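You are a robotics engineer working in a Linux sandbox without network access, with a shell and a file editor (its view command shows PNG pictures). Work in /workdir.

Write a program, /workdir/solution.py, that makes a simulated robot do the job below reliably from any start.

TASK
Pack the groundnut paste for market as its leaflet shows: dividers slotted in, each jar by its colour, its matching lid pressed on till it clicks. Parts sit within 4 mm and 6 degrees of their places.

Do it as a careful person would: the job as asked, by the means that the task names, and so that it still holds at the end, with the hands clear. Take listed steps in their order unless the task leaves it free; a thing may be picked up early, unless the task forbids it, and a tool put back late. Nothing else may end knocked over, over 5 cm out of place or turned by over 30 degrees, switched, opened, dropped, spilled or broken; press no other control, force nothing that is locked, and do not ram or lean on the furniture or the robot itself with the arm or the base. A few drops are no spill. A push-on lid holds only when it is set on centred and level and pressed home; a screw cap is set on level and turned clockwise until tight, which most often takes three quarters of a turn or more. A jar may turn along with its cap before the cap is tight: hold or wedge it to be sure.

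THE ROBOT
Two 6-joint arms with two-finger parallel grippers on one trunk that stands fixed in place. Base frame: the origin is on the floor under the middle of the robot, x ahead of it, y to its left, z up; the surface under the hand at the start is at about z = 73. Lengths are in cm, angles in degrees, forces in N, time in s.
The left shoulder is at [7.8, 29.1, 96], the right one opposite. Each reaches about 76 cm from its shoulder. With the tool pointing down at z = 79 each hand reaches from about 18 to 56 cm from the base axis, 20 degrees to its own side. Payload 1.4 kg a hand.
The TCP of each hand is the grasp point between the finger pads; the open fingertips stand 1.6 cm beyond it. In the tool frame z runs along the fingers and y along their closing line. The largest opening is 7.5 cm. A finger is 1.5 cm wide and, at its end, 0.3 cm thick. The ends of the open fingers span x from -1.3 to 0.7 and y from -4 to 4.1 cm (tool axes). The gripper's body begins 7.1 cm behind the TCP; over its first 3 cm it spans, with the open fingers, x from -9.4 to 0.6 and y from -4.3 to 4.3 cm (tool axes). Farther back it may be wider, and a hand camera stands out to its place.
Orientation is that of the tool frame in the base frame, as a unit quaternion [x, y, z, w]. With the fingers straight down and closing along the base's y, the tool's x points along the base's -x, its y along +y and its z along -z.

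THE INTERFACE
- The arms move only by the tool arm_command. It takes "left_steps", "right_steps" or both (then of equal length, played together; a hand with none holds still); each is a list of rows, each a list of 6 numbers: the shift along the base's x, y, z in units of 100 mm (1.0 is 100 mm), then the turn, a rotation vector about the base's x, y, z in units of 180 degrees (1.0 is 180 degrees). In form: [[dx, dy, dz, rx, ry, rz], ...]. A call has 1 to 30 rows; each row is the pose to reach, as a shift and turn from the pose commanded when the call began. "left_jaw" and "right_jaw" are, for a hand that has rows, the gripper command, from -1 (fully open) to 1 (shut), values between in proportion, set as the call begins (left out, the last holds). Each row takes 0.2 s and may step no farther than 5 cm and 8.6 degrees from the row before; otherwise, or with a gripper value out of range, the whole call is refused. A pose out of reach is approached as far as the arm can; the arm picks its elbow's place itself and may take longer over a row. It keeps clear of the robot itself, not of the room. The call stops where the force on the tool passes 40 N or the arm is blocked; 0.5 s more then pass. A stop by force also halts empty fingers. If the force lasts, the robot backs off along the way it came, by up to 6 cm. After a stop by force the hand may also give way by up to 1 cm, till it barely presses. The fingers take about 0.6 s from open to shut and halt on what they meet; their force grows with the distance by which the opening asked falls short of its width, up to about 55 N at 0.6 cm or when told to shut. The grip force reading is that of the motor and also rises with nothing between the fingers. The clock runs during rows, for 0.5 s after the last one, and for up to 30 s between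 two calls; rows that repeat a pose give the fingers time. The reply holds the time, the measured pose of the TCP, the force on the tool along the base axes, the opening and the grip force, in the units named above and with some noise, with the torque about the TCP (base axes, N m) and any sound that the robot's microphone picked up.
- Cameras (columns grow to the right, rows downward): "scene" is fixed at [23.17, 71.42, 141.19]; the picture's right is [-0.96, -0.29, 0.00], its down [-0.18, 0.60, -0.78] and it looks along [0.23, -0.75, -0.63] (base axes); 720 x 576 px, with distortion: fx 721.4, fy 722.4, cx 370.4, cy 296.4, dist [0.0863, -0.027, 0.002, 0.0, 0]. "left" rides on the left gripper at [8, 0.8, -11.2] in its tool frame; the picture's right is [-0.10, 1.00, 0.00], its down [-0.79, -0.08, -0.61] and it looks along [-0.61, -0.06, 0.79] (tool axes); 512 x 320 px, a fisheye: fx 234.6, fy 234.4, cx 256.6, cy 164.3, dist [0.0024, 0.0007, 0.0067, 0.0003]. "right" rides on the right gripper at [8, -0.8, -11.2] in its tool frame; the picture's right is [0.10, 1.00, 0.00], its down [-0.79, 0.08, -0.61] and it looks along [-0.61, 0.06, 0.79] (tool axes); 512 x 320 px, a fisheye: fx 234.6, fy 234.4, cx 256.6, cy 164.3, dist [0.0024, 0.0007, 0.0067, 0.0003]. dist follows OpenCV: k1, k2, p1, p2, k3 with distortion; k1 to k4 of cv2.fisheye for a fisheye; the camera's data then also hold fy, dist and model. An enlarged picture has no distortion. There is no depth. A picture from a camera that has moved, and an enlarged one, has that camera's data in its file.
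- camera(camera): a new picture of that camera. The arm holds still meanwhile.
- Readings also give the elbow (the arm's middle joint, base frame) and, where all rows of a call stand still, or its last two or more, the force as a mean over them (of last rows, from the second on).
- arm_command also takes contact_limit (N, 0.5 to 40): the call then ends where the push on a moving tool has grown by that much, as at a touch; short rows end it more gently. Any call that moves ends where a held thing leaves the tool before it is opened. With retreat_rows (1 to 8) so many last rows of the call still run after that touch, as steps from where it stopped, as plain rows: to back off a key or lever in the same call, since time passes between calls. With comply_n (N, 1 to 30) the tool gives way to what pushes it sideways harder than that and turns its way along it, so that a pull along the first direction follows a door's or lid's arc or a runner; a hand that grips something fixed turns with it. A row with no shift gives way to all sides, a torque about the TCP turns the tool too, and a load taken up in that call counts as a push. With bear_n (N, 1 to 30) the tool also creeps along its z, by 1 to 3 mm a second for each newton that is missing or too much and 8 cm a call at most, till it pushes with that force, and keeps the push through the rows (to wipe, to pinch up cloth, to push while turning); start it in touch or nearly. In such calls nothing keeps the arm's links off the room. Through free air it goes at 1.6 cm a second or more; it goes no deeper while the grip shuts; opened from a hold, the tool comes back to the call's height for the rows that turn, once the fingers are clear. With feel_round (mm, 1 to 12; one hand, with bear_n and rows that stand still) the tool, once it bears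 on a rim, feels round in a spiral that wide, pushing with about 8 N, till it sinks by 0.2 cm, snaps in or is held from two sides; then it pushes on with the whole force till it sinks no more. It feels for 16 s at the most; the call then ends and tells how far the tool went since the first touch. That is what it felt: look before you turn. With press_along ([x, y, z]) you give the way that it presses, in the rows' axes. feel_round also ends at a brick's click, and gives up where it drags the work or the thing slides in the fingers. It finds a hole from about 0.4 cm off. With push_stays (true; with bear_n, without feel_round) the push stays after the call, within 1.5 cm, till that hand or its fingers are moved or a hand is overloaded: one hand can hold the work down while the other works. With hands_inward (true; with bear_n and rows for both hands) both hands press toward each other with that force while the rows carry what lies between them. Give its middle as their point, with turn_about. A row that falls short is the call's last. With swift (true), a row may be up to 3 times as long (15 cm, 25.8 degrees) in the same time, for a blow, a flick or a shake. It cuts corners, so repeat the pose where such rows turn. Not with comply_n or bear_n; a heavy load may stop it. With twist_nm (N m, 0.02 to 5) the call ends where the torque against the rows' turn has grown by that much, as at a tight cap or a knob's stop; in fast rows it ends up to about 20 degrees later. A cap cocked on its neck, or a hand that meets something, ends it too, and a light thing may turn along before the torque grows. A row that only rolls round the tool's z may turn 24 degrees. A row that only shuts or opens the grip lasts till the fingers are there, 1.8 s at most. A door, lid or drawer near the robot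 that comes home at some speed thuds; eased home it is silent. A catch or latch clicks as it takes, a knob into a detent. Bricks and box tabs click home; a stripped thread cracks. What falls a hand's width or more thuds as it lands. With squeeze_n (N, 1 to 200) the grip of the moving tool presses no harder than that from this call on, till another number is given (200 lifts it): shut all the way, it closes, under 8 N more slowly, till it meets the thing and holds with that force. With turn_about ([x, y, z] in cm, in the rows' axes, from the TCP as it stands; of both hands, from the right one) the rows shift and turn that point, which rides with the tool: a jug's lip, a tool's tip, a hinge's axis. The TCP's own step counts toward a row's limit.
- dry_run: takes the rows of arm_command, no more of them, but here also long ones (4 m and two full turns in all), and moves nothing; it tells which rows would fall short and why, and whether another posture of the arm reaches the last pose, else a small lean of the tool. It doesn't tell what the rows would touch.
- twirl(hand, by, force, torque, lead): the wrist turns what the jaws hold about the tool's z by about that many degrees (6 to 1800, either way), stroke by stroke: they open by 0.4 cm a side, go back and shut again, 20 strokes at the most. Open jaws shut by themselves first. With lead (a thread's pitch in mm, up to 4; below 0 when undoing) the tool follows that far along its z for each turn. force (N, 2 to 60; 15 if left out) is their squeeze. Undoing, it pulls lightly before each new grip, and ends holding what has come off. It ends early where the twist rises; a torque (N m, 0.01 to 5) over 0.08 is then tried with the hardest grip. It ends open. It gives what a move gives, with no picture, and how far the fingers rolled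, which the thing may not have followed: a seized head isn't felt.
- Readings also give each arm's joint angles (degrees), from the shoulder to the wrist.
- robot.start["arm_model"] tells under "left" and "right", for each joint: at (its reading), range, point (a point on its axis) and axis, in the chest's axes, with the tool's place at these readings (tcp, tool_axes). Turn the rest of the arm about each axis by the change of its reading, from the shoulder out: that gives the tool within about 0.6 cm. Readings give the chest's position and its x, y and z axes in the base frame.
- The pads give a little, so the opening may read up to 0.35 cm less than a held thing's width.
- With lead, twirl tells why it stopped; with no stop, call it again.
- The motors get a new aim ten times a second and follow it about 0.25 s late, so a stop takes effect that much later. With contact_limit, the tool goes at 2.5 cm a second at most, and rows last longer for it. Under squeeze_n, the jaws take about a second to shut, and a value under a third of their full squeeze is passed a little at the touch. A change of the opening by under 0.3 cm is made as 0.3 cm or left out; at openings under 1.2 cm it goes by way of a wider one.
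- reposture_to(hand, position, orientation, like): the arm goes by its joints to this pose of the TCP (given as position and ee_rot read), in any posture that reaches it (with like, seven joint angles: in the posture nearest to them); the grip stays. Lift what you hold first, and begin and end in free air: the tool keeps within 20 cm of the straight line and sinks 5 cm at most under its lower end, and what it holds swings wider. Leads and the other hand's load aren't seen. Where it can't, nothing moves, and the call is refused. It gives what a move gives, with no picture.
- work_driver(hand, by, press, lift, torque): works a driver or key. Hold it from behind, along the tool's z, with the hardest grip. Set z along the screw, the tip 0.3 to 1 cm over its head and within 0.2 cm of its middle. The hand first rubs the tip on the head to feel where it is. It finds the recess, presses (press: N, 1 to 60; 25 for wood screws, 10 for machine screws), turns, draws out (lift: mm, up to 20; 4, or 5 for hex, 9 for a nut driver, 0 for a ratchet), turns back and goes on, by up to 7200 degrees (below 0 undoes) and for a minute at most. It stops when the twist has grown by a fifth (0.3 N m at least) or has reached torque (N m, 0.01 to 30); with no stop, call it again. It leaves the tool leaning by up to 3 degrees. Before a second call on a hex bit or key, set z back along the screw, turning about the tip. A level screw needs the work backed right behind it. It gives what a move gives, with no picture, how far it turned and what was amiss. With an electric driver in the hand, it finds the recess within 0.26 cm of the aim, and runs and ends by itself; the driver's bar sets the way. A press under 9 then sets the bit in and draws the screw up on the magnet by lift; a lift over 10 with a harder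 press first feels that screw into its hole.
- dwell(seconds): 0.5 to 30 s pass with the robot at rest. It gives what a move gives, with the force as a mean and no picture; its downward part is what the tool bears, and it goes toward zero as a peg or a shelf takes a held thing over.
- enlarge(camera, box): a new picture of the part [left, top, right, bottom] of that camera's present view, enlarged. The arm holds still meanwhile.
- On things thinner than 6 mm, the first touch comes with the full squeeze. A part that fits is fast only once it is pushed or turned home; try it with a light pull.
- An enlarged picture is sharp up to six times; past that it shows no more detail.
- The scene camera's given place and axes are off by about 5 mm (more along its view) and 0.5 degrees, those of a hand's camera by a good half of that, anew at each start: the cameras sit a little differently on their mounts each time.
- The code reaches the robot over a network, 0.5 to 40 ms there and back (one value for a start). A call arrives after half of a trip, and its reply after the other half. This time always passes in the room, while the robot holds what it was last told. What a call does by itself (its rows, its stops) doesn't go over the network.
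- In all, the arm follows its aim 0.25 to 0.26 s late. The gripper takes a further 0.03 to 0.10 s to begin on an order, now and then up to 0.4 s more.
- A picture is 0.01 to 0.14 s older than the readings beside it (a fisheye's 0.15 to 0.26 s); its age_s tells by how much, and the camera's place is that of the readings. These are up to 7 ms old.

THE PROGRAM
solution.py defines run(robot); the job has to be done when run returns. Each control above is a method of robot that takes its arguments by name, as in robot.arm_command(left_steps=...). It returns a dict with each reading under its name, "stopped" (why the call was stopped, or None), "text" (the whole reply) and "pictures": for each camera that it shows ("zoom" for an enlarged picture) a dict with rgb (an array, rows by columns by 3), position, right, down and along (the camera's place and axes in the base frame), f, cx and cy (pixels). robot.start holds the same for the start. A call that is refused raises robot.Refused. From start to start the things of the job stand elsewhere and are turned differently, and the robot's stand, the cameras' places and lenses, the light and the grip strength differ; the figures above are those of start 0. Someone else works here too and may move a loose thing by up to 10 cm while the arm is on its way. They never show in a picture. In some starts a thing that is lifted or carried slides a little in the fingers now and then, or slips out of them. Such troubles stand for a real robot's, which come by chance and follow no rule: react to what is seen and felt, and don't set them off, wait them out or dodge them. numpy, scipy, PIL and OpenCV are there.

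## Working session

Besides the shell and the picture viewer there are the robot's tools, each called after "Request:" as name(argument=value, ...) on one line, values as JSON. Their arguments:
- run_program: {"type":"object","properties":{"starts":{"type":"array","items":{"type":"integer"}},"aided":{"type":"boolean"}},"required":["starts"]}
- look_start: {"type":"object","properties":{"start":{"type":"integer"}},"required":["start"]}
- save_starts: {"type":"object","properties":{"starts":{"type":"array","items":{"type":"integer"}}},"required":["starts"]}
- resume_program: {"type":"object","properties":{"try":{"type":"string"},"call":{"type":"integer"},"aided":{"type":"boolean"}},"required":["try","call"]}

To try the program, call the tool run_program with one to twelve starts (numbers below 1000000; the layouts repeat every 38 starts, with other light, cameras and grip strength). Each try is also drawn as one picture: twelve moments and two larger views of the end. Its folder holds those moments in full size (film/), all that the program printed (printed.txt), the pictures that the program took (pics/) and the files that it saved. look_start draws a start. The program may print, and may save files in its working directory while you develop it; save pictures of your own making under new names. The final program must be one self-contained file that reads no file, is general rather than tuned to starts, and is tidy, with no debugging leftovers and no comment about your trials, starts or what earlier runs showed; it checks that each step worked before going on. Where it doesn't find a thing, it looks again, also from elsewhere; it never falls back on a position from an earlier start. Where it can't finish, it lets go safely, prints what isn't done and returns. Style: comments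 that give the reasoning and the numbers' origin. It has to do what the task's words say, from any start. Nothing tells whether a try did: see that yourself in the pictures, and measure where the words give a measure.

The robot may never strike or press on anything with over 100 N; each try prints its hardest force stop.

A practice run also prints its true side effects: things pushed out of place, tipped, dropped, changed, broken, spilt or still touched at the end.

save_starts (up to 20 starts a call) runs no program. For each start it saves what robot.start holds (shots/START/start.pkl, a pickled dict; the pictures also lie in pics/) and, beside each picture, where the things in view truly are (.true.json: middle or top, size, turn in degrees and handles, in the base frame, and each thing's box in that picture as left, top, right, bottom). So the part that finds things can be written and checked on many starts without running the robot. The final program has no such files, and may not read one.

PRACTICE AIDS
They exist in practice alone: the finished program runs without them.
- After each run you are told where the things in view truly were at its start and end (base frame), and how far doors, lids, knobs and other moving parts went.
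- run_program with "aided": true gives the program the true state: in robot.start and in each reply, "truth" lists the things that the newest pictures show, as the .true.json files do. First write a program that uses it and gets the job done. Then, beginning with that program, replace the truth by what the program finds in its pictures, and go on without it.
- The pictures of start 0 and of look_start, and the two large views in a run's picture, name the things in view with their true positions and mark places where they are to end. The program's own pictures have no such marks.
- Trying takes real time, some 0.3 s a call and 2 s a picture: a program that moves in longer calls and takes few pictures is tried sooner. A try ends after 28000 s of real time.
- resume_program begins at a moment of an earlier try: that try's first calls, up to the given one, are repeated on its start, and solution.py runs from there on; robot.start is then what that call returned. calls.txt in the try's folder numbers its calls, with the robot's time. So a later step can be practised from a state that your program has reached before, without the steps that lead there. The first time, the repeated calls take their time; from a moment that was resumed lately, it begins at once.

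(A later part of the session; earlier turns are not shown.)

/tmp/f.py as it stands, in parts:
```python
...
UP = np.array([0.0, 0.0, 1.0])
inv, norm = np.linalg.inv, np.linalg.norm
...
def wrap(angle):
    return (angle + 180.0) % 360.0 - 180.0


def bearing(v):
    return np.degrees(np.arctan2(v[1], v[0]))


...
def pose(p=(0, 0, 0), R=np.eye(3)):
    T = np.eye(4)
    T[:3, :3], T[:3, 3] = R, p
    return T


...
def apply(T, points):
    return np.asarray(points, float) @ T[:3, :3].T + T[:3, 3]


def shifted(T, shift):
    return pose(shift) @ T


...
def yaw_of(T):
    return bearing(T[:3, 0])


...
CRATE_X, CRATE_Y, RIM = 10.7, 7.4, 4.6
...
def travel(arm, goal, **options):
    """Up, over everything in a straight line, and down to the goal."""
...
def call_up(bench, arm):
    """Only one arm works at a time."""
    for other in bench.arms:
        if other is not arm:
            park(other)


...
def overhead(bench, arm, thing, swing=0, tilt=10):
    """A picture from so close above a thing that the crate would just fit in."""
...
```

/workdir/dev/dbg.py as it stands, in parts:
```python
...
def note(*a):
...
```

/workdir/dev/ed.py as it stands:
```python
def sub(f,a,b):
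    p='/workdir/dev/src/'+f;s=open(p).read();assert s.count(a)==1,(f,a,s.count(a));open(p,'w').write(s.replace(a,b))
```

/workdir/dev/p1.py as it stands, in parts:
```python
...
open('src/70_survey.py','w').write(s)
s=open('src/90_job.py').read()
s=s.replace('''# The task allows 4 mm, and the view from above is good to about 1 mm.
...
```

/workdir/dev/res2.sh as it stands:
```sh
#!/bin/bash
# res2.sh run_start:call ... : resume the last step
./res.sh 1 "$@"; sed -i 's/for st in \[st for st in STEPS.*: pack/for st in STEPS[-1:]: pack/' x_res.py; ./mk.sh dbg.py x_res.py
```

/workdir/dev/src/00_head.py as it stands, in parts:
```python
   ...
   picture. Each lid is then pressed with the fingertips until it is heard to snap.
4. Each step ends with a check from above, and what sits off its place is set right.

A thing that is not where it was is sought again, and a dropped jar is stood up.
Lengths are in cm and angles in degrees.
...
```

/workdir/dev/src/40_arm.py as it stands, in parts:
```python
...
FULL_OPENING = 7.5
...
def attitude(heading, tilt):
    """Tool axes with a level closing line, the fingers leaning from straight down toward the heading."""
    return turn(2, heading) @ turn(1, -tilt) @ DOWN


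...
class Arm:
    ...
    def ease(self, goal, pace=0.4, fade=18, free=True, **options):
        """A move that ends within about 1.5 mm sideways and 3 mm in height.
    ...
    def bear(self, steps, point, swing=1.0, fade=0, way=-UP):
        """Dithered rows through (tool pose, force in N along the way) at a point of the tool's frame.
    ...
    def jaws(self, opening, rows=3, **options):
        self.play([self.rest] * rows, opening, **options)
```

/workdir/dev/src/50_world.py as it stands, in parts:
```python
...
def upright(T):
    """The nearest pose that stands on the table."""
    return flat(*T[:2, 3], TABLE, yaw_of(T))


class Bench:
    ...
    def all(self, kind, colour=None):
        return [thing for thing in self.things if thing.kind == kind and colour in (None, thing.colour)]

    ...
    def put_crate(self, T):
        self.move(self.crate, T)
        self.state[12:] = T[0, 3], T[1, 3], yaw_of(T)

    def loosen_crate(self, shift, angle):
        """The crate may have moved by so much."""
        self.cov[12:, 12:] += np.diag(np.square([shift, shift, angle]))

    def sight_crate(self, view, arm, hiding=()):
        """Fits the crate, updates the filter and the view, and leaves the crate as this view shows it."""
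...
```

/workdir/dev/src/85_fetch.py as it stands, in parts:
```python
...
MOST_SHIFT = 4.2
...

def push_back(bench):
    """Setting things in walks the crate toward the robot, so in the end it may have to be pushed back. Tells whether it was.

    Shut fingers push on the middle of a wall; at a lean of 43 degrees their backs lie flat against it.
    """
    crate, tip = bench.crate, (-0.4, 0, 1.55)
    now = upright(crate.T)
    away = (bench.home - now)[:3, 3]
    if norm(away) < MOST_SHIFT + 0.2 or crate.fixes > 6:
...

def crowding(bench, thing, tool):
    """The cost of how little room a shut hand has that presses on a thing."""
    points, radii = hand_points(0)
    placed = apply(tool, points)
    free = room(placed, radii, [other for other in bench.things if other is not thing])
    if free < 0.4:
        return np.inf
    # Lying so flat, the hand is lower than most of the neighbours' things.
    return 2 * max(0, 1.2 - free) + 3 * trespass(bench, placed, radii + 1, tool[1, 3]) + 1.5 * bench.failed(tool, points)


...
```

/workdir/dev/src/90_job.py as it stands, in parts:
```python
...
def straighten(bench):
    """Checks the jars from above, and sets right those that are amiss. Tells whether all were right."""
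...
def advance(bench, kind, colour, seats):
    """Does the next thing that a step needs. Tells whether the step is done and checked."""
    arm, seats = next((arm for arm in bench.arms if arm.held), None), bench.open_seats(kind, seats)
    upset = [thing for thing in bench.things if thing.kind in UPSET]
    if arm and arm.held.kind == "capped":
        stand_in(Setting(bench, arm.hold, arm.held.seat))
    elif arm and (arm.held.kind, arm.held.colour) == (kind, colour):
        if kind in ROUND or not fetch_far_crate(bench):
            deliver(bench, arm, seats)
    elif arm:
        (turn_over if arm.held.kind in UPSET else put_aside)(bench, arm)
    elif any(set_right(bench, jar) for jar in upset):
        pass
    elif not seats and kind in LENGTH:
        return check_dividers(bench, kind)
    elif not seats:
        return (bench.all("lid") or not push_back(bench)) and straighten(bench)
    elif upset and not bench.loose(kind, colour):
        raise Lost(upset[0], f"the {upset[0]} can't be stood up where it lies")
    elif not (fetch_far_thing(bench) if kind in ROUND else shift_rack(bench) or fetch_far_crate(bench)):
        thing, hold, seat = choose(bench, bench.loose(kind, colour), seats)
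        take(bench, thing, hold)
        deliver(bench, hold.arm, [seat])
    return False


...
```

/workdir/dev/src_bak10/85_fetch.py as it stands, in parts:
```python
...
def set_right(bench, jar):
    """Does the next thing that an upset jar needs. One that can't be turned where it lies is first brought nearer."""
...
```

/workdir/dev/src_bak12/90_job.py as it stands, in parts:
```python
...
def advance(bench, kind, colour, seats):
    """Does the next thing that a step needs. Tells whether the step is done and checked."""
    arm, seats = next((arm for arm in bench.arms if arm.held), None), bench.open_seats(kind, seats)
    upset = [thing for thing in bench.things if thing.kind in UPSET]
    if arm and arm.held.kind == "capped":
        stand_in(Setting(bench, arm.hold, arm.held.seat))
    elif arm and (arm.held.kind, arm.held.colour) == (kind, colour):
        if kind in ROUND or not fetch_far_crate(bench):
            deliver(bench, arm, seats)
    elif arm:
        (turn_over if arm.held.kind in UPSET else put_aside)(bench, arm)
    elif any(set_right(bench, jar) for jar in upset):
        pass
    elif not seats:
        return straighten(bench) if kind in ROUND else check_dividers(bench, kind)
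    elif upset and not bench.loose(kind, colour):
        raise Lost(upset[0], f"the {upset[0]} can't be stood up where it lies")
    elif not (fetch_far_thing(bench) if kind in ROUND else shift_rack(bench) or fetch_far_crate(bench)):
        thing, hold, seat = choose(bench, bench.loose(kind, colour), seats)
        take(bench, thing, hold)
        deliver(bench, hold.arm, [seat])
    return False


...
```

```bash
cd /workdir/dev; grep -n -A22 "PLAN push back" /workdir/runs/060*/log.txt | cut -c1-200; cat t_cp.py; cat dbg.py | head -120
```

```text
1:PLAN push back [ 6.32 -0.74] [-30.15   3.87   0.  ] left 43 call 956
2-  push 1 2 [ 0.09 -0.01 -0.45] 0.08
3-  push 1.08 4 [ 0.66 -0.38 -0.01] 0.76
4-  push 1.76 4 [ 1.03 -0.59 -0.25] 1.18
5-  push 2.18 6 [ 2.69 -1.64  1.2 ] 3.15
6-  push 3.87 6 [ 4.07 -2.5   1.05] 4.77
7-    [1] crate0 score 0.79 n 356 z 0.6 [-0.21 -0.06  0.08  0.34 -0.04  0.01]
8-  DONE [1.86 1.7 ] 0.07734607744859545
9-    [2] crate0 score 0.78 n 496 z 3.0 [-0.15  0.85 -0.35 -0.54 -0.15 -0.3 ]
10-    [3] crate0 score 0.91 n 300 z 1.7 [ 0.32  0.1   0.07  0.03 -0.15 -0.23]
11-    [4] crate0 score 0.92 n 459 z 1.8 [-0.02 -0.42 -0.11  0.19 -0.23 -0.  ]
12-    [5] lid of red jar with its lid score 0.83 n 137 z 1.5 [0.   0.   0.   0.12 0.35 0.01]
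13-    [6] lid of red jar with its lid score 0.82 n 136 z 0.1 [ 0.    0.    0.   -0.02 -0.01  0.  ]
14-    [7] lid of red jar with its lid score 0.82 n 165 z 1.7 [ 0.    0.    0.   -0.14  0.4   0.  ]
15-    [8] lid of yellow jar with its lid score 0.87 n 58 z 1.4 [0.   0.   0.   0.35 0.08 0.  ]
16-    [9] lid of yellow jar with its lid score 0.58 n 40 z 2.0 [ 0.    0.    0.   -0.48  0.04 -0.  ]
17-    [10] lid of yellow jar with its lid score 0.78 n 123 z 1.3 [ 0.    0.    0.   -0.27  0.18 -0.  ]
18-INSPECT  c[1 -4 0][1 -3] c[0 0 0][0 1] c[3 -3 0][3 -2] c[-3 -2 0][-2 -2] c[4 2 0][4 2] c[3 0 0][4 0]
19-PLAN fix [62.86 -8.55] [-6.6  3.3] right 37 0.0 21 1.78 call 985
20-    [11] crate0 score 0.79 n 246 z 1.7 [ 0.18 -0.26 -0.06  0.3  -0.06  0.03]
21-    [12] crate0 score 0.86 n 290 z 1.5 [ 0.12 -0.17 -0.23  0.18  0.14  0.12]
22-    [13] crate0 score 0.84 n 257 z 1.7 [ 0.44 -0.37 -0.12  0.06  0.16  0.1 ]
23-  take miss [-0.15  0.09  0.04]
import sys,glob,re,pickle,numpy as np
for d in sorted(glob.glob(f'/workdir/runs/{sys.argv[1]}_*')):
    o='';last=None;first=None;name=''
    for l in open(d+'/log.txt'):
        if l.startswith('PLAN'):
            s=pickle.load(open(f"{d}/s{l.split()[-1]}.pkl",'rb'));c=s['state'][12:]
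            if first is None: first=c
            if last is not None:
                e=c-last;o+=f' {name}({e[0]:.1f},{e[1]:.1f})' if np.hypot(*e[:2])>.35 else ' '+name
            last=c;name=''.join(w[0] for w in re.match(r'PLAN (.*?) \[',l)[1].split())
    print(d[-3:],o,'TOTAL',(last-first).round(1))

# ---- development only
np.set_printoptions(precision=2,suppress=True,linewidth=200)
import pickle,sys,time,traceback,re
_N=[0];_LOG=[];_B=[];_OUT=open('log.txt','w');_T0=time.time()
def _overlay(view,bodies,others):
    im=np.clip(view.rgb[:,:,::-1],0,255).astype('uint8').copy()
    o=Outline(view,bodies,others)
    if len(o.points):
        px,n,l,_=o.linearise(np.eye(4),np.zeros(3))
        for p,nn,ll,c in zip(px,n,l,o.coloured):
            t=np.array([-nn[1],nn[0]])*min(ll*.15,2)
            cv2.line(im,tuple(((p-t)*16).astype(int)),tuple(((p+t)*16).astype(int)),(0,255,0) if c else (255,255,0),1,16,4)
    return im
def log(*a): print(*a,file=_OUT,flush=True)
_print=print
def print(*a,**k):
    _print(*a,**k)
    if 'file' not in k: _print('PRINT',*a,file=_OUT,flush=True)
def note(*a):
    if len(a)>1 and isinstance(a[1],Fit):
        f=a[1]
        if a[0].startswith('find'): return
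        _N[0]+=1
        log(f'    [{_N[0]}] {a[0]} score {f.score:.2f} n {f.count} z {norm(f.z):.1f}',f.spread@f.z)
        im=_overlay(f.views[-1],[(f.motion@T,s) for T,s in f.bodies],f.others)
        cv2.putText(im,f'{_N[0]} {a[0]} {f.score:.2f}',(3,14),0,.5,(0,255,0),1)
        cv2.imwrite(f'f{_N[0]:04d}.jpg',im,[1,80])
    elif a[0]=='calibrated': log('calibrated',a[1].name,a[1].offsets,a[2].state[12:],'mount',(inv(a[1].given_mount)@a[1].mount)[:3,3])
    elif a[0]=='map':
        log('map',' '.join(f'{t}({t.T[0,3]:.0f},{t.T[1,3]:.0f})' for t in a[1].things));snap(a[1])
    elif a[0]=='inspect':
        b=a[1];L=_truth();C=[flat(*t['centre'][:2],t['foot_top_z'][0],t['yaw']) for t in L if 'crate' in t['name']];o=''
        for t in b.packed():
            if t.kind in ROUND:
                o+=f" {t.kind[0]}{(misfit(t,b.crate.T@t.seat)[0]*10).round().astype(int)}"
                if C: o+=str(min((apply(inv(C[0]@t.seat),q['centre'])[:2]*10 for q in L if 'paste jar' in q['name']),key=norm).round().astype(int))
        log('INSPECT',re.sub(r'\[ ','[',re.sub(' +',' ',o)))
    elif a[0]=='places': _B[1:]=[a]
    elif a[0]=='trouble':
        tb=traceback.extract_tb(a[1].__traceback__);log('TROUBLE',a[1],[(x.name,x.lineno) for x in tb][-4:],'call',_B[0].robot.n)
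    elif a[0]=='   misfit': log(' ',*a,_true_misfit(sys._getframe(1).f_locals['self']),_B[0].robot.n)
    elif a[0]=='PLAN': log(*a,'call',_B[0].robot.n);snap(_B[0])
    else: log(' ',*a)
_locate=locate
def locate(*a):
    try: return _locate(*a)
    finally: log('  places',_B[-1][1],' '.join(f'{w:.1f}{n}({p[0]:.0f},{p[1]:.0f})' for w,n,p in _B[-1][2][:5]))
_play=Arm.play
def _p(self,path,opening=None,**o):
    try:_play(self,path,opening,**o)
    finally:
        r=self.reply;t=r['text']
        _LOG.append((self.side,self.rest.copy(),self.joints.copy(),r[self.name+'_wrist_force'],r[self.name+'_ft_torque'],r['clock'],len(path),bool(self.held)))
        snd=[l for l in t.split('\n') if 'heard' in l.lower()]
        if snd or r['stopped']: log('  SOUND/STOP',snd,r['stopped'],r['clock'],'call',self.robot.n)
Arm.play=_p
class Proxy:
    def __init__(s,r): s.r=r;s.n=0;s.start=r.start;s.Refused=r.Refused;s.truth=None
    def __getattr__(s,k):
        f=getattr(s.r,k)
        def g(**a):
            s.n+=1;r=f(**a);s.truth=r.get('truth') or s.truth;return r
        return g
_init=Bench.__init__
def _i(self,robot): _init(self,robot);_B[:1]=[self]
Bench.__init__=_i
def snap(b,prefix='s',**extra):
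    T=b.things;ix=lambda t:None if t is None else T.index(t)
    seats=[s for st in STEPS for s in st[2]]
    d=dict(n=b.robot.n,state=b.state,cov=b.cov,zone=b.zone,home=b.home,fixes=[t.fixes for t in T],things=[(t.kind,t.T,t.colour,ix(t.carrier),next((i for i,s in enumerate(seats) if s is t.seat),None)) for t in T],
      arms=[(a.rest,a.unsure,a.mount,a.given_mount,ix(a.held),a.grip,a.hold and (a.hold.kind,a.hold.tilt,a.hold.along,a.hold.heading)) for a in b.arms])
    pickle.dump(dict(d,**extra),open(f'{prefix}{b.robot.n}.pkl','wb'))
def unsnap(robot,path):
    d=pickle.load(open(path,'rb'));st=robot.start;seats=[s for x in STEPS for s in x[2]]
    pic=dict(position=(0,0,0),right=(1,0,0),down=(0,1,0),along=(0,0,1),f=1,cx=0,cy=0,rgb=np.zeros((4,4,3)))
    robot.start=dict(st,pictures=dict(left=pic,right=pic));b=Bench(robot);b.state[:]=d['state'];b.cov=d['cov'];b.zone=d['zone'];robot.n=d["n"]
    b.things=[Thing(k,T,c) for k,T,c,_,_ in d['things']];b.crate=b.all('crate')[0]
    b.home=d['home'][0] if isinstance(d['home'],list) else d['home']
    for t,n in zip(b.things,d.get('fixes',[])): t.fixes=n
    for t,(_,_,_,c,s) in zip(b.things,d['things']): t.carrier=None if c is None else b.things[c];t.seat=None if s is None else seats[s]
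    for a,(a.rest,a.unsure,a.mount,a.given_mount,h,a.grip,ho) in zip(b.arms,d['arms']):
        a.held=None if h is None else b.things[h];a.hold=ho and Hold(ho[0],(a,ho[1],ho[2]),ho[3])
    return b
def _truth():
    L=_B[0].robot.truth
    return (L['things'] if isinstance(L,dict) else L) or []
_look=Arm.look
def _l(self,wide=False):
    v=_look(self,wide);b=_B[0]
    if len(b.things)>10 and not wide:
        f=sys._getframe(1);snap(b,'L',arm=self.name,joints=v.joints,opening=self.opening,truth=_truth(),who=(f.f_code.co_name,f.f_back.f_code.co_name,f.f_back.f_back.f_code.co_name),pushed=f.f_locals.get('pushed'),N=_N[0])
    return v
Arm.look=_l
def _true_misfit(s):
    L=_truth();k=s.thing.kind
    C=[flat(*t['centre'][:2],t['foot_top_z'][0],t['yaw']) for t in L if 'crate' in t['name']]
    def near(kind,p): return min((t for t in L if kind in t['name'] and 'rack' not in t['name']),key=lambda t:norm(t['centre']-p),default=None)
    h=(3.1 if k=='capped' else s.thing.height/2);t=near('jar' if k=='capped' else k,apply(s.thing.T,h*UP))
    if not C or not t: return ''
    P=C[0]@s.seat
    if s.jar: P[:3,3]=near('jar',apply(s.jar.T,3.1*UP))['centre']+UP*(LID_SEAT-3.1)
    return f"TRUE {apply(inv(P),t['centre'])-h*UP} tilt {t['tilt']} dz {np.diff(t['foot_top_z'])[0]-2*h:.1f} EST {apply(inv(s.place)@s.thing.T,h*UP)-h*UP}"
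def judge(robot):
    if not robot.truth: return
    b=_B[0];a=b.arms[1]
    try: list(lookouts(b,[a],[(10,0,0)]))
    except Exception as e: log('judge',e)
    L=robot.truth;L=L['things'] if isinstance(L,dict) else L
    C=[flat(*t['centre'][:2],TABLE,t['yaw']) for t in L if 'crate' in t['name']]
    if not C: return log('JUDGE no crate')
    o='';n=0
    for t in L:
        k=[k for k in('long','short','lid','jar') if k in t['name']]
        if not k or 'rack' in t['name']: continue
        k=k[0];p=apply(inv(C[0]),t['centre'])-UP*{'jar':JAR_H,'lid':LID_H}.get(k,BOARD_H)/2
        e=min((p-s[:3,3] for st in STEPS if st[0]==k for s in st[2]),key=norm,default=np.ones(3)*9)
        if norm(e)<3: n+=1;o+=f' {k[0]}{norm(e[:2])*10:.0f}/{e[2]*10:.0f}'+('!' if norm(e)>.37 else '')
    log("JUDGE",n,o);park(a)
def guarded(f):
```

```bash
cd /workdir/dev; cat > t_ed.py <<'EOF'
from ed import sub
s=open('/workdir/dev/src/85_fetch.py').read()
a=s.index('def push_back(bench):'); b=s.index('def crowding(')
new='''def shove(arm, tool, tip, way, length):
    """Pushes with the fingertips from this pose on, and tells how far they got.

    The full crate slides at about 5 N, and each newton too much sends the soft arm
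    half a centimetre too far. So the force is raised only while the fingers lag.
    """
    gone, aim, force = 0, 0, 2
    while gone < length - 0.3 and force < 16 and aim < length + 1:
        step, more = (min(1, length - gone), 0) if gone > aim - 0.5 else (0, 1)
        arm.bear([(shifted(tool, (aim + t * step) * way), force + t * more) for t in np.linspace(0.1, 1, 12)], tip, swing=0.6, way=way)
        gone, aim, force = (apply(arm.tool, tip) - apply(tool, tip)) @ way, aim + step, force + more
        note("push", round(aim, 2), force, (apply(arm.tool, tip) - apply(tool, tip)), round(gone, 2))
    return max(0, gone)


def push_back(bench):
    """Setting things in walks the crate toward the robot, so once full it may have to be pushed back. Tells whether it was.

    Shut fingers push on the middle of a wall; at a lean of 43 degrees their backs lie flat against it.
    """
    crate, now, tip = bench.crate, upright(bench.crate.T), (-0.4, 0, 1.55)
    away = (bench.home - now)[:3, 3]
    if bench.all("lid") or norm(away) < MOST_SHIFT + 0.2 or crate.fixes > 6:
        return False
    way, half = max(((s * now[:3, i], half) for i, half in enumerate((CRATE_X, CRATE_Y)) for s in (-1, 1)),
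                    key=lambda wall: wall[0] @ away)
    # It is left 3.5 cm short of where it stood, so that the far jars stay in reach for their last check.
    length, ways = way @ away - np.sqrt(max(0, 3.5 ** 2 - norm(np.cross(way, away)) ** 2)), []
    for arm, tilt, swing in itertools.product(bench.arms, (43, 47), range(-30, 31, 10)):
        R = attitude(bearing(way) + swing, tilt)
        tool = pose(now[:3, 3] + (RIM - 1.2) * UP - half * way - R @ tip, R)
        slack = min(arm.slack(shifted(tool, shift)) for shift in (-2 * way, 7 * UP, length * way))
        if slack > 0:
            ways.append((abs(swing) / 30 + max(0, 15 - slack) / 6 + crowding(bench, crate, shifted(tool, -2 * way)), arm, tool))
    cost, arm, tool = min(ways, key=lambda entry: entry[0], default=(np.inf, None, None))
    if cost == np.inf:
        return False
    note("PLAN", "push back", away[:2], np.r_[bearing(way), length, cost], arm.name, 43)
    crate.fixes += 1
    call_up(bench, arm)
    travel(arm, shifted(tool, 4 * UP - 2 * way), opening=0, squeeze_n=20)
    arm.ease(shifted(tool, -1.5 * way), fade=12)
    arm.ease(shifted(tool, -0.3 * way), pace=0.2, fade=4, free=False)
    gone = shove(arm, tool, tip, way, length)
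    bench.put_crate(shifted(now, gone * way))
    bench.loosen_crate(1.0, 4.0)
    arm.ease(shifted(tool, (gone - 2) * way + UP), fade=4, free=False)
    arm.ease(shifted(tool, (gone - 2) * way + 7 * UP), pace=0.8, fade=4, free=False)
    arm.jaws(FULL_OPENING)
    bench.sight_crate(overhead(bench, arm, crate), arm)
    note("DONE", (bench.home - upright(crate.T))[:2, 3], wrap(yaw_of(crate.T) - yaw_of(now)))
    return True


'''
open('/workdir/dev/src/85_fetch.py','w').write(s[:a]+new+s[b:])
sub('90_job.py','''    elif any(set_right(bench, jar) for jar in upset):
''','''    elif any(set_right(bench, jar) for jar in upset) or push_back(bench):
''')
sub('90_job.py','''        return (bench.all("lid") or not push_back(bench)) and straighten(bench)
''','''        return straighten(bench)
''')
sub('00_head.py','''4. Each step ends with a check from above, and what sits off its place is set right.
''','''4. Each step ends with a check from above, and what sits off its place is set right.
   A crate that has crept too far during the work is pushed back.
''')
EOF
python3 t_ed.py; cat res.sh; cat src/50_world.py | sed -n 1,197p; ./res2.sh 059_start281:956 059_start291:825 059_start297:874 059_start273:802 059_start275:974; cat x_res.py
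```

```text
#!/bin/bash
# res.sh nsteps run_start:call ... : build a solution that resumes from the snapshot whose clock matches; nsteps 0 = fetching only
N=$1; shift; D=""
for x in "$@"; do r=${x%:*}; c=${x#*:}; t=$(sed -n "${c}p" /workdir/runs/$r/calls.txt | cut -d' ' -f2); D="$D$t:'/workdir/runs/$r/s$c.pkl',"; done
cat > /workdir/dev/x_res.py <<F
def _r(robot):
    D={$D};b=unsnap(robot,D[min(D,key=lambda t:abs(t-robot.start['clock']))])
    for l in [t for t in b.all('lid') if t.seat is not None]:
        j=min(b.all('jar'),key=lambda j:gap(j.seat,l.seat)[0]);c=Thing('capped',j.T,j.colour,b.crate);c.seat=j.seat
        b.things=[t for t in b.things if t not in(l,j)]+[c]
    for t in b.packed():
        if t.kind not in ROUND: t.T=b.crate.T@t.seat
    if not $N: globals()['advance']=lambda b,*a:(put_aside(b,next(a for a in b.arms if a.held)) and False) if any(a.held for a in b.arms) else not fetch_far_thing(b)
    try:
        for st in [st for st in STEPS if b.open_seats(st[0],st[2]) and b.loose(st[0],st[1])][:$N or 1]: pack(b,*st)
    except Trouble as t: print('Not finished',t)
    for a in b.arms: park(a)
run=guarded(_r)
F
/workdir/dev/mk.sh dbg.py x_res.py


# ---------------------------------------------------------------------------
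# The map of the bench, and the arms' errors
# ---------------------------------------------------------------------------

# The leaflet's steps: what goes in, and its seats in the crate's frame.
STEPS = [("long", None, [flat(0, 0, FLOOR)]), ("short", None, [flat(x, 0, FLOOR, 90) for x in (-CROSS_X, CROSS_X)])] + [
    (kind, colour, [flat(x, y, z) for x in (-CELL_X, 0, CELL_X)])
    for kind, z in (("jar", FLOOR), ("lid", FLOOR + LID_SEAT)) for colour, y in (("red", CELL_Y), ("yellow", -CELL_Y))]


class Thing:
    def __init__(self, kind, T, colour=None, carrier=None):
        self.colour = colour
        self.become(kind, T)
        self.carrier = carrier      # the rack or the crate that it stands in
        self.seat = None            # the place in the crate's frame that it has been packed into
        self.missing = False        # whether it has to be sought again
        self.fixes = 0              # how often its place has been corrected

    def become(self, kind, T):
        self.kind, self.T, self.solids, self.hull = kind, T, SHAPES[kind](self.colour), HULLS[kind]
        self.height = max(solid.corners[:, 2].max() for solid in self.hull)

    def __str__(self):
        names = {"long": "long divider", "short": "short divider", "capped": "jar with its lid",
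                 "fallen": "jar on its side", "inverted": "jar on its head"}
        return f"{self.colour or ''} {names.get(self.kind, self.kind)}".strip()


def upright(T):
    """The nearest pose that stands on the table."""
    return flat(*T[:2, 3], TABLE, yaw_of(T))


class Bench:
    """Knows where things are, and learns the arms' errors from every sight of the crate.

    A Kalman filter holds the joint offsets of both arms and the crate's x, y and yaw.
    """

    def __init__(self, robot):
        self.robot = robot
        self.arms = [Arm(robot, "left"), Arm(robot, "right")]
        self.state = np.zeros(15)
        self.cov = np.diag(np.square([1.0, 1.5, 1.5, 3.0, 2.0, 3.5] * 2 + [0.0] * 3))
        for i, arm in enumerate(self.arms):
            arm.offsets = self.state[6 * i:6 * i + 6]
        self.crate, self.things = None, []
        self.home = None                # where the crate stood at first
        self.zone = np.zeros((0, 2))    # where the job's things stood at first
        self.failures = []              # the tool poses of grasps that went wrong
        self.blanks = []                # the places at which a thing was looked for in vain

    def all(self, kind, colour=None):
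        return [thing for thing in self.things if thing.kind == kind and colour in (None, thing.colour)]

    def loose(self, kind, colour=None):
        return [thing for thing in self.all(kind, colour) if thing.seat is None]

    def packed(self):
        return [thing for thing in self.things if thing.seat is not None and thing.carrier]

    def open_seats(self, kind, seats):
        taken = [thing.seat for thing in self.packed() if thing.kind == kind]
        taken += [thing.seat @ pose(LID_SEAT * UP) for thing in self.all("capped") if kind == "lid"]
        return [seat for seat in seats if all(gap(seat, other)[0] > 1 for other in taken)]

    def failed(self, tool, points):
        """How often a try has gone wrong with these points of the hand within 5 cm of where they would be now."""
        return sum(norm(apply(other, points) - apply(tool, points), axis=1).max() < 5 for other in self.failures)

    def family(self, thing):
        """A thing and all that stands in it."""
        return [thing] + [other for other in self.things if other.carrier is thing]

    def bodies(self, *but):
        return [(thing.T, thing.solids) for thing in self.things if thing not in but] + [(np.eye(4), [SLAB_MASK])]

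    def move(self, thing, T):
        motion = T @ inv(thing.T)
        for member in self.family(thing):
            member.T = motion @ member.T

    @contextlib.contextmanager
    def imagine(self, thing, T):
        """Has a thing stand elsewhere on the map for a while."""
        before = thing.T
        self.move(thing, T)
        try:
            yield
        finally:
            self.move(thing, before)

    @contextlib.contextmanager
    def only(self, things):
        """Has the map hold just these things for a while."""
        before, self.things = self.things, things
        try:
            yield
        finally:
            self.things = before

    def put_crate(self, T):
        self.move(self.crate, T)
        self.state[12:] = T[0, 3], T[1, 3], yaw_of(T)

    def loosen_crate(self, shift, angle):
        """The crate may have moved by so much."""
        self.cov[12:, 12:] += np.diag(np.square([shift, shift, angle]))

    def sight_crate(self, view, arm, hiding=()):
        """Fits the crate, updates the filter and the view, and leaves the crate as this view shows it."""
        arm.place(view)
        self.move(self.crate, flat(*self.state[12:14], TABLE, self.state[14]))
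        pivot, first, q = self.crate.T[:3, 3] + RIM * UP, 6 * self.arms.index(arm), view.joints + arm.offsets
        # The twist by which each number of the state would move the crate in the view.
        H = np.zeros((6, 15))
        H[[3, 4, 2], [12, 13, 14]] = 1
        for j, e in enumerate(np.eye(6)):
            M = forward(arm.side, q + 0.01 * e) @ inv(forward(arm.side, q))
            H[:, first + j] = -np.r_[rotvec(M[:3, :3]), apply(M, pivot) - pivot] / 0.01
        # Three cases: the joints' usual play, which no offset explains; more play; a crate that has moved.
        covs, roots = [], []
        for play, shift, angle in ((0.15, 0.05, 0.1), (0.45, 0.2, 0.5), (0.2, 2.0, 6.0)):
            covs.append(self.cov + np.diag(np.square([0.0] * 12 + [shift, shift, angle])))
            roots.append(np.linalg.cholesky(H @ covs[-1] @ H.T + np.diag(np.square([2.5 * play] * 3 + [play] * 3))))
        # Jars hide most of the walls from a low camera, but not the dividers, which sit to within 1 mm.
        frame = [self.crate] + [thing for thing in self.packed() if thing.kind not in ROUND]
        others = self.bodies(*frame) + list(hiding)
        fit, case = best_fit([view], [(thing.T, thing.solids) for thing in frame], others, pivot, roots, 0.62)
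        note(f"crate{case}", fit)
        # Shifted by a whole cell the crate still scores up to 0.6, so a big change needs a clear fit.
        # A flat view of a full crate shows few edges, which can only confirm that it has stayed.
        if fit.score < (0.43, 0.52, 0.62)[case] or fit.count < (12 if case == 0 and fit.score > 0.5 else 25):
            raise Lost(self.crate)
        seen = inv(view.T) @ fit.motion @ self.crate.T
        gain = covs[case] @ H.T @ inv(roots[case]).T
        self.state += gain @ fit.z
        self.cov = covs[case] - gain @ (np.eye(6) - fit.cov) @ gain.T
        # The offsets change a little with posture and load.
        self.cov[first:first + 6, first:first + 6] += np.eye(6) * 0.05 ** 2
        arm.place(view)
        self.move(self.crate, view.T @ seen)

    def sight(self, views, thing, shift, lean=0.4, lift=0.15):
        """Finds a standing thing again that is known to within about `shift`."""
        family, yaw = self.family(thing), 0 if thing.kind in ROUND else 3
        spreads = [spread([lean, lean, yaw * size], [size, size, lift + size / 5]) for size in (shift, 2 * shift + 0.2)]
        fit, wide = best_fit(views, [(member.T, member.solids) for member in family], self.bodies(*family),
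                             thing.T[:3, 3] + UP, spreads, 0.62)
        note(str(thing), fit)
        # A jar's brown edges hardly show on the table, and in the crate half of them lie in the dark.
        least = 0.2 if thing.seat is not None else 0.3 if thing.kind in ("jar", *UPSET) else 0.45
        # A wide search may settle on a neighbour, so it has to do better, and must not end at a twin's place.
        found = fit.motion @ thing.T
        nearest = min([thing] + self.all(thing.kind, thing.colour), key=lambda twin: gap(twin.T, found)[0])
        if fit.score < least + 0.12 * wide * (shift > 0.5) or fit.count < 12 or nearest is not thing:
            raise Lost(thing)
        self.move(thing, found)

    def sight_held(self, view, arm):
        """Follows how the held thing sits in the fingers. Gives how well this view shows it there."""
        if arm.held.kind not in LENGTH:
            return fit_grip(arm, [view.carried(arm.tool, self.bodies(arm.held))], [SNUG, (0.5, 5)])
        # A divider is seen edge on, and edges behind it can pass for its ends. So only small
        # changes are sought, and they have to show before three backgrounds.
        arm.views = arm.views[-2:] + [view.carried(arm.tool, [])]
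        fit_grip(arm, arm.views, [SNUG])
        return grip_fit(arm, arm.views[-1:], *SNUG).score


# How far a thing usually slides and turns in the fingers from one look to the next.
SNUG = (0.08, 1.0)


def grip_fit(arm, views, slide, pitch):
    """Fits the held thing to views in the tool's frame.

    It can slide along the pads and turn about the pinch; the pads keep it from leaning toward either of them.
    """
    thing, across, up = arm.held, np.array([0.0, 1.0, 0.0]), arm.grip[:3, 2]
    # A divider may be lighter or darker than what lies behind it, so its colour is left open.
    solids, swing = (divider_shape(LENGTH[thing.kind], "table"), 0.2) if thing.kind in LENGTH else (thing.solids, 0)
    axes = np.kron(np.eye(2), np.c_[np.cross(across, up), across, up])
    return Fit(views, [(arm.grip, solids)], [], np.array(PINCH), axes @ spread([0, pitch, swing], [slide, 0.06, slide]))


def fit_grip(arm, views, plays):
    """Takes over the narrowest of these fits, unless a wider one is clearly better. Gives its score."""
    fits = [grip_fit(arm, views, *play) for play in plays]
    fit = max(fits, key=lambda fit: fit.score - 0.04 * fits.index(fit))
    note("held " + str(arm.held), fit, fits)
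    arm.grip = fit.motion @ arm.grip
    arm.held.T = arm.tool @ arm.grip
    return fit.score
def _r(robot):
    D={1973.7:'/workdir/runs/059_start281/s956.pkl',1719.9:'/workdir/runs/059_start291/s825.pkl',1749.0:'/workdir/runs/059_start297/s874.pkl',1607.4:'/workdir/runs/059_start273/s802.pkl',1975.8:'/workdir/runs/059_start275/s974.pkl',};b=unsnap(robot,D[min(D,key=lambda t:abs(t-robot.start['clock']))])
    for l in [t for t in b.all('lid') if t.seat is not None]:
        j=min(b.all('jar'),key=lambda j:gap(j.seat,l.seat)[0]);c=Thing('capped',j.T,j.colour,b.crate);c.seat=j.seat
        b.things=[t for t in b.things if t not in(l,j)]+[c]
    for t in b.packed():
        if t.kind not in ROUND: t.T=b.crate.T@t.seat
    if not 1: globals()['advance']=lambda b,*a:(put_aside(b,next(a for a in b.arms if a.held)) and False) if any(a.held for a in b.arms) else not fetch_far_thing(b)
    try:
        for st in STEPS[-1:]: pack(b,*st)
    except Trouble as t: print('Not finished',t)
    for a in b.arms: park(a)
run=guarded(_r)
```

Request:
resume_program(try="059_start281", call=956, aided=true)

```text
start 281: the program ran to its end; ended at 2316 s after 186 calls; force stops 0; side effects: none; picture: runs/061_start281/film.png
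truly, at the start (base frame, cm): market crate middle [61.0, -0.6, 75.3], turned 174.0 degrees; long divider middle [41.5, 2.0, 75.6], turned -75.0 degrees; short divider middle [33.4, -0.2, 75.6], turned -75.0 degrees; short divider middle [37.5, 0.9, 75.6], turned -75.0 degrees; smooth paste jar middle [63.2, 16.4, 76.1], turned -128.0 degrees; smooth paste jar middle [53.9, 26.9, 76.1], turned -80.0 degrees; smooth paste jar middle [42.0, 18.5, 76.1], turned -86.0 degrees; crunchy paste jar middle [67.0, 28.1, 76.1], turned -33.0 degrees; crunchy paste jar middle [54.3, 16.0, 76.1], turned -101.0 degrees; crunchy paste jar middle [40.4, 27.0, 76.1], turned -73.0 degrees; jar lid middle [71.4, -28.6, 73.8], turned -129.0 degrees; jar lid middle [54.4, -20.0, 73.8], turned 23.0 degrees; jar lid middle [40.3, -25.1, 73.8], turned 40.0 degrees; jar lid middle [63.3, -19.9, 73.8], turned 12.0 degrees; jar lid middle [54.4, -29.8, 73.8], turned 14.0 degrees; jar lid middle [43.9, -12.6, 73.8], turned -3.0 degrees
truly, at the end (base frame, cm): market crate middle [57.9, -1.6, 75.3], turned 150.0 degrees; long divider middle [57.8, -1.6, 75.6], turned -30.0 degrees; short divider middle [60.7, -3.2, 75.6], turned -120.0 degrees; short divider middle [55.0, 0.0, 75.6], turned -120.0 degrees; smooth paste jar middle [59.5, 1.3, 76.9], turned 164.0 degrees; smooth paste jar middle [65.1, -2.1, 76.9], turned -166.0 degrees; smooth paste jar middle [53.6, 4.7, 76.9], turned -66.0 degrees; crunchy paste jar middle [56.2, -4.4, 76.9], turned -106.0 degrees; crunchy paste jar middle [50.4, -1.2, 76.9], turned -153.0 degrees; crunchy paste jar middle [61.8, -7.7, 76.9], turned -151.0 degrees; jar lid middle [65.1, -2.1, 79.7], turned -100.0 degrees; jar lid middle [59.5, 1.3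, 79.6], turned 54.0 degrees; jar lid middle [53.6, 4.7, 79.6], turned 69.0 degrees; jar lid middle [56.2, -4.4, 79.6], turned 31.0 degrees; jar lid middle [61.9, -7.7, 79.7], turned 143.0 degrees; jar lid middle [50.4, -1.2, 79.6], turned -28.0 degrees
```

```bash
cd /workdir/dev; grep -v '^    \[' /workdir/runs/061*/log.txt | cut -c1-170 | head -70; tail -3 /workdir/runs/061*/log.txt
```

```text
PLAN push back [ 6.32 -0.74] [-30.15   3.43   0.  ] left 43 call 956
  push 1 2 [ 0.09  0.02 -0.45] 0.07
  push 1 3 [ 0.11 -0.01 -0.61] 0.1
  push 1 4 [ 0.15 -0.04 -0.57] 0.15
  push 1 5 [ 0.55 -0.26 -0.25] 0.6
  push 2 5 [ 2.19 -1.35  0.8 ] 2.57
  push 2.86 5 [ 2.87 -1.71  0.83] 3.34
  DONE [3.07 1.05] 0.058895613509463374
INSPECT  c[0 -4 0][1 -3] c[0 0 0][0 -1] c[3 -3 0][3 -3] c[-3 -2 0][-2 -3] c[4 2 0][5 1] c[3 0 0][3 -1]
PLAN fix [61.75 -7.9 ] [-6.6  3.3] right 37 0.0 22 1.78 call 985
  take miss [0.15 0.24 0.19]
  grip 5.36
     misfit [-0.2  -0.29 -0.06 -0.2  -0.29 -0.06] 0.4 TRUE [ 0.01 -0.29  0.  ] tilt 0 dz 0.0 EST [-0.18 -0.31 -0.06] 998
     misfit [-0.19 -0.03 -0.04 -0.19 -0.03 -0.04] 0.3 TRUE [-0.   -0.07  0.  ] tilt 0 dz 0.0 EST [-0.17 -0.03 -0.04] 1002
     misfit [-0.1  -0.02 -0.03 -0.1  -0.02 -0.03] 0.3 TRUE [ 0.09 -0.02  0.  ] tilt 1 dz 0.1 EST [-0.08 -0.02 -0.03] 1006
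  DONE red jar with its lid [-0.04  0.03  0.09 -0.04  0.03  0.09] 2084.8
PLAN fix [49.94 -1.01] [6.6 3.3] right 19 0.0 33 0.18277329970781528 call 1010
  take miss [-0.03 -0.07 -0.38]
  take miss [-0.08 -0.17 -0.17]
  grip 5.36
     misfit [ 0.25 -0.3  -0.05  0.25 -0.3  -0.05] 0.2 TRUE [ 0.35 -0.33  0.  ] tilt 0 dz 0.0 EST [ 0.26 -0.29 -0.05] 1027
     misfit [-0.13 -0.15 -0.12 -0.13 -0.15 -0.12] 0.1 TRUE [-0.03 -0.08  0.  ] tilt 0 dz 0.0 EST [-0.13 -0.14 -0.12] 1031
     misfit [ 0.01  0.15 -0.14  0.01  0.15 -0.14] 0.2 TRUE [0.18 0.15 0.  ] tilt 0 dz 0.0 EST [ 0.    0.14 -0.14] 1035
     misfit [-0.14 -0.23 -0.12 -0.14 -0.23 -0.12] 0.5 TRUE [ 0.02 -0.17  0.  ] tilt 1 dz 0.1 EST [-0.13 -0.2  -0.12] 1039
     misfit [-0.07  0.04 -0.14 -0.07  0.04 -0.14] 0.2 TRUE [0.1 0.1 0. ] tilt 0 dz 0.0 EST [-0.06  0.04 -0.14] 1043
  DONE red jar with its lid [-0.03  0.05 -0.04 -0.03  0.05 -0.04] 2149.5
PLAN fix [65.12 -2.3 ] [-6.6 -3.3] right 49 0.0 35 3.5433333333333334 call 1047
  take miss [-0.45 -0.15 -0.69]
  take miss [-0.16 -0.03 -0.03]
  grip 5.36
     misfit [-0.41 -0.3  -0.07 -0.41 -0.3  -0.07] 0.2 TRUE [-0.22 -0.29  0.  ] tilt 0 dz 0.0 EST [-0.4  -0.31 -0.07] 1064
     misfit [-0.33 -0.09  0.01 -0.33 -0.09  0.01] 0.2 TRUE [-0.15 -0.02  0.  ] tilt 0 dz 0.0 EST [-0.32 -0.08  0.01] 1068
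     misfit [-0.06  0.09 -0.   -0.06  0.09 -0.  ] 0.3 TRUE [0.11 0.13 0.  ] tilt 0 dz 0.0 EST [-0.05  0.09 -0.  ] 1072
  DONE yellow jar with its lid [-0.09 -0.14  0.04 -0.09 -0.14  0.04] 2198.2
PLAN fix [58.72  1.09] [ 0.  -3.3] right 37 0.0 31 1.841684972179221 call 1076
  take miss [-0.14  0.17  0.13]
  grip 5.4
     misfit [ 0.13  0.26 -0.06  0.13  0.26 -0.06] 0.3 TRUE [0.27 0.23 0.  ] tilt 0 dz 0.0 EST [ 0.14  0.25 -0.06] 1089
     misfit [ 0.01  0.04 -0.06  0.01  0.04 -0.06] 0.3 TRUE [ 0.06 -0.01  0.  ] tilt 0 dz 0.0 EST [ 0.01  0.03 -0.06] 1093
  DONE yellow jar with its lid [ 0.03 -0.04  0.03  0.03 -0.04  0.03] 2228.7
PLAN fix [53.25  4.53] [ 6.6 -3.3] left 26 0.0 -48 0.6066666666666667 call 1097
  take miss [-0.24  0.02 -0.28]
  grip 5.36
     misfit [ 0.15 -0.15 -0.03  0.15 -0.15 -0.03] 0.1 TRUE [ 0.37 -0.18  0.  ] tilt 0 dz 0.0 EST [ 0.15 -0.15 -0.03] 1111
     misfit [-0.27 -0.   -0.09 -0.27 -0.   -0.09] 0.4 TRUE [-0.04 -0.07  0.  ] tilt 0 dz 0.0 EST [-0.26 -0.02 -0.09] 1115
     misfit [ 0.03  0.04 -0.08  0.03  0.04 -0.08] 0.2 TRUE [ 0.27 -0.01  0.  ] tilt 0 dz 0.0 EST [ 0.04  0.03 -0.08] 1119
  DONE yellow jar with its lid [ 0.14  0.   -0.04  0.14  0.   -0.04] 2276.3
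INSPECT  c[0 0 0][2 0] c[0 0 0][1 0] c[1 1 0][1 1] c[0 1 0][1 1] c[1 1 0][1 0] c[2 0 0][3 0]
JUDGE 15  l1/-0 s1/-0 s1/-0 j1/0 j2/0 j3/0 j1/0 j1/0 j2/0 l2/1 l1/-0 l3/-0 l1/-0 l1/1 l1/-0
END calls 1142 clock 2315.9 real 303 cpu 19
INSPECT  c[0 0 0][2 0] c[0 0 0][1 0] c[1 1 0][1 1] c[0 1 0][1 1] c[1 1 0][1 0] c[2 0 0][3 0]
JUDGE 15  l1/-0 s1/-0 s1/-0 j1/0 j2/0 j3/0 j1/0 j1/0 j2/0 l2/1 l1/-0 l3/-0 l1/-0 l1/1 l1/-0
END calls 1142 clock 2315.9 real 303 cpu 19
```

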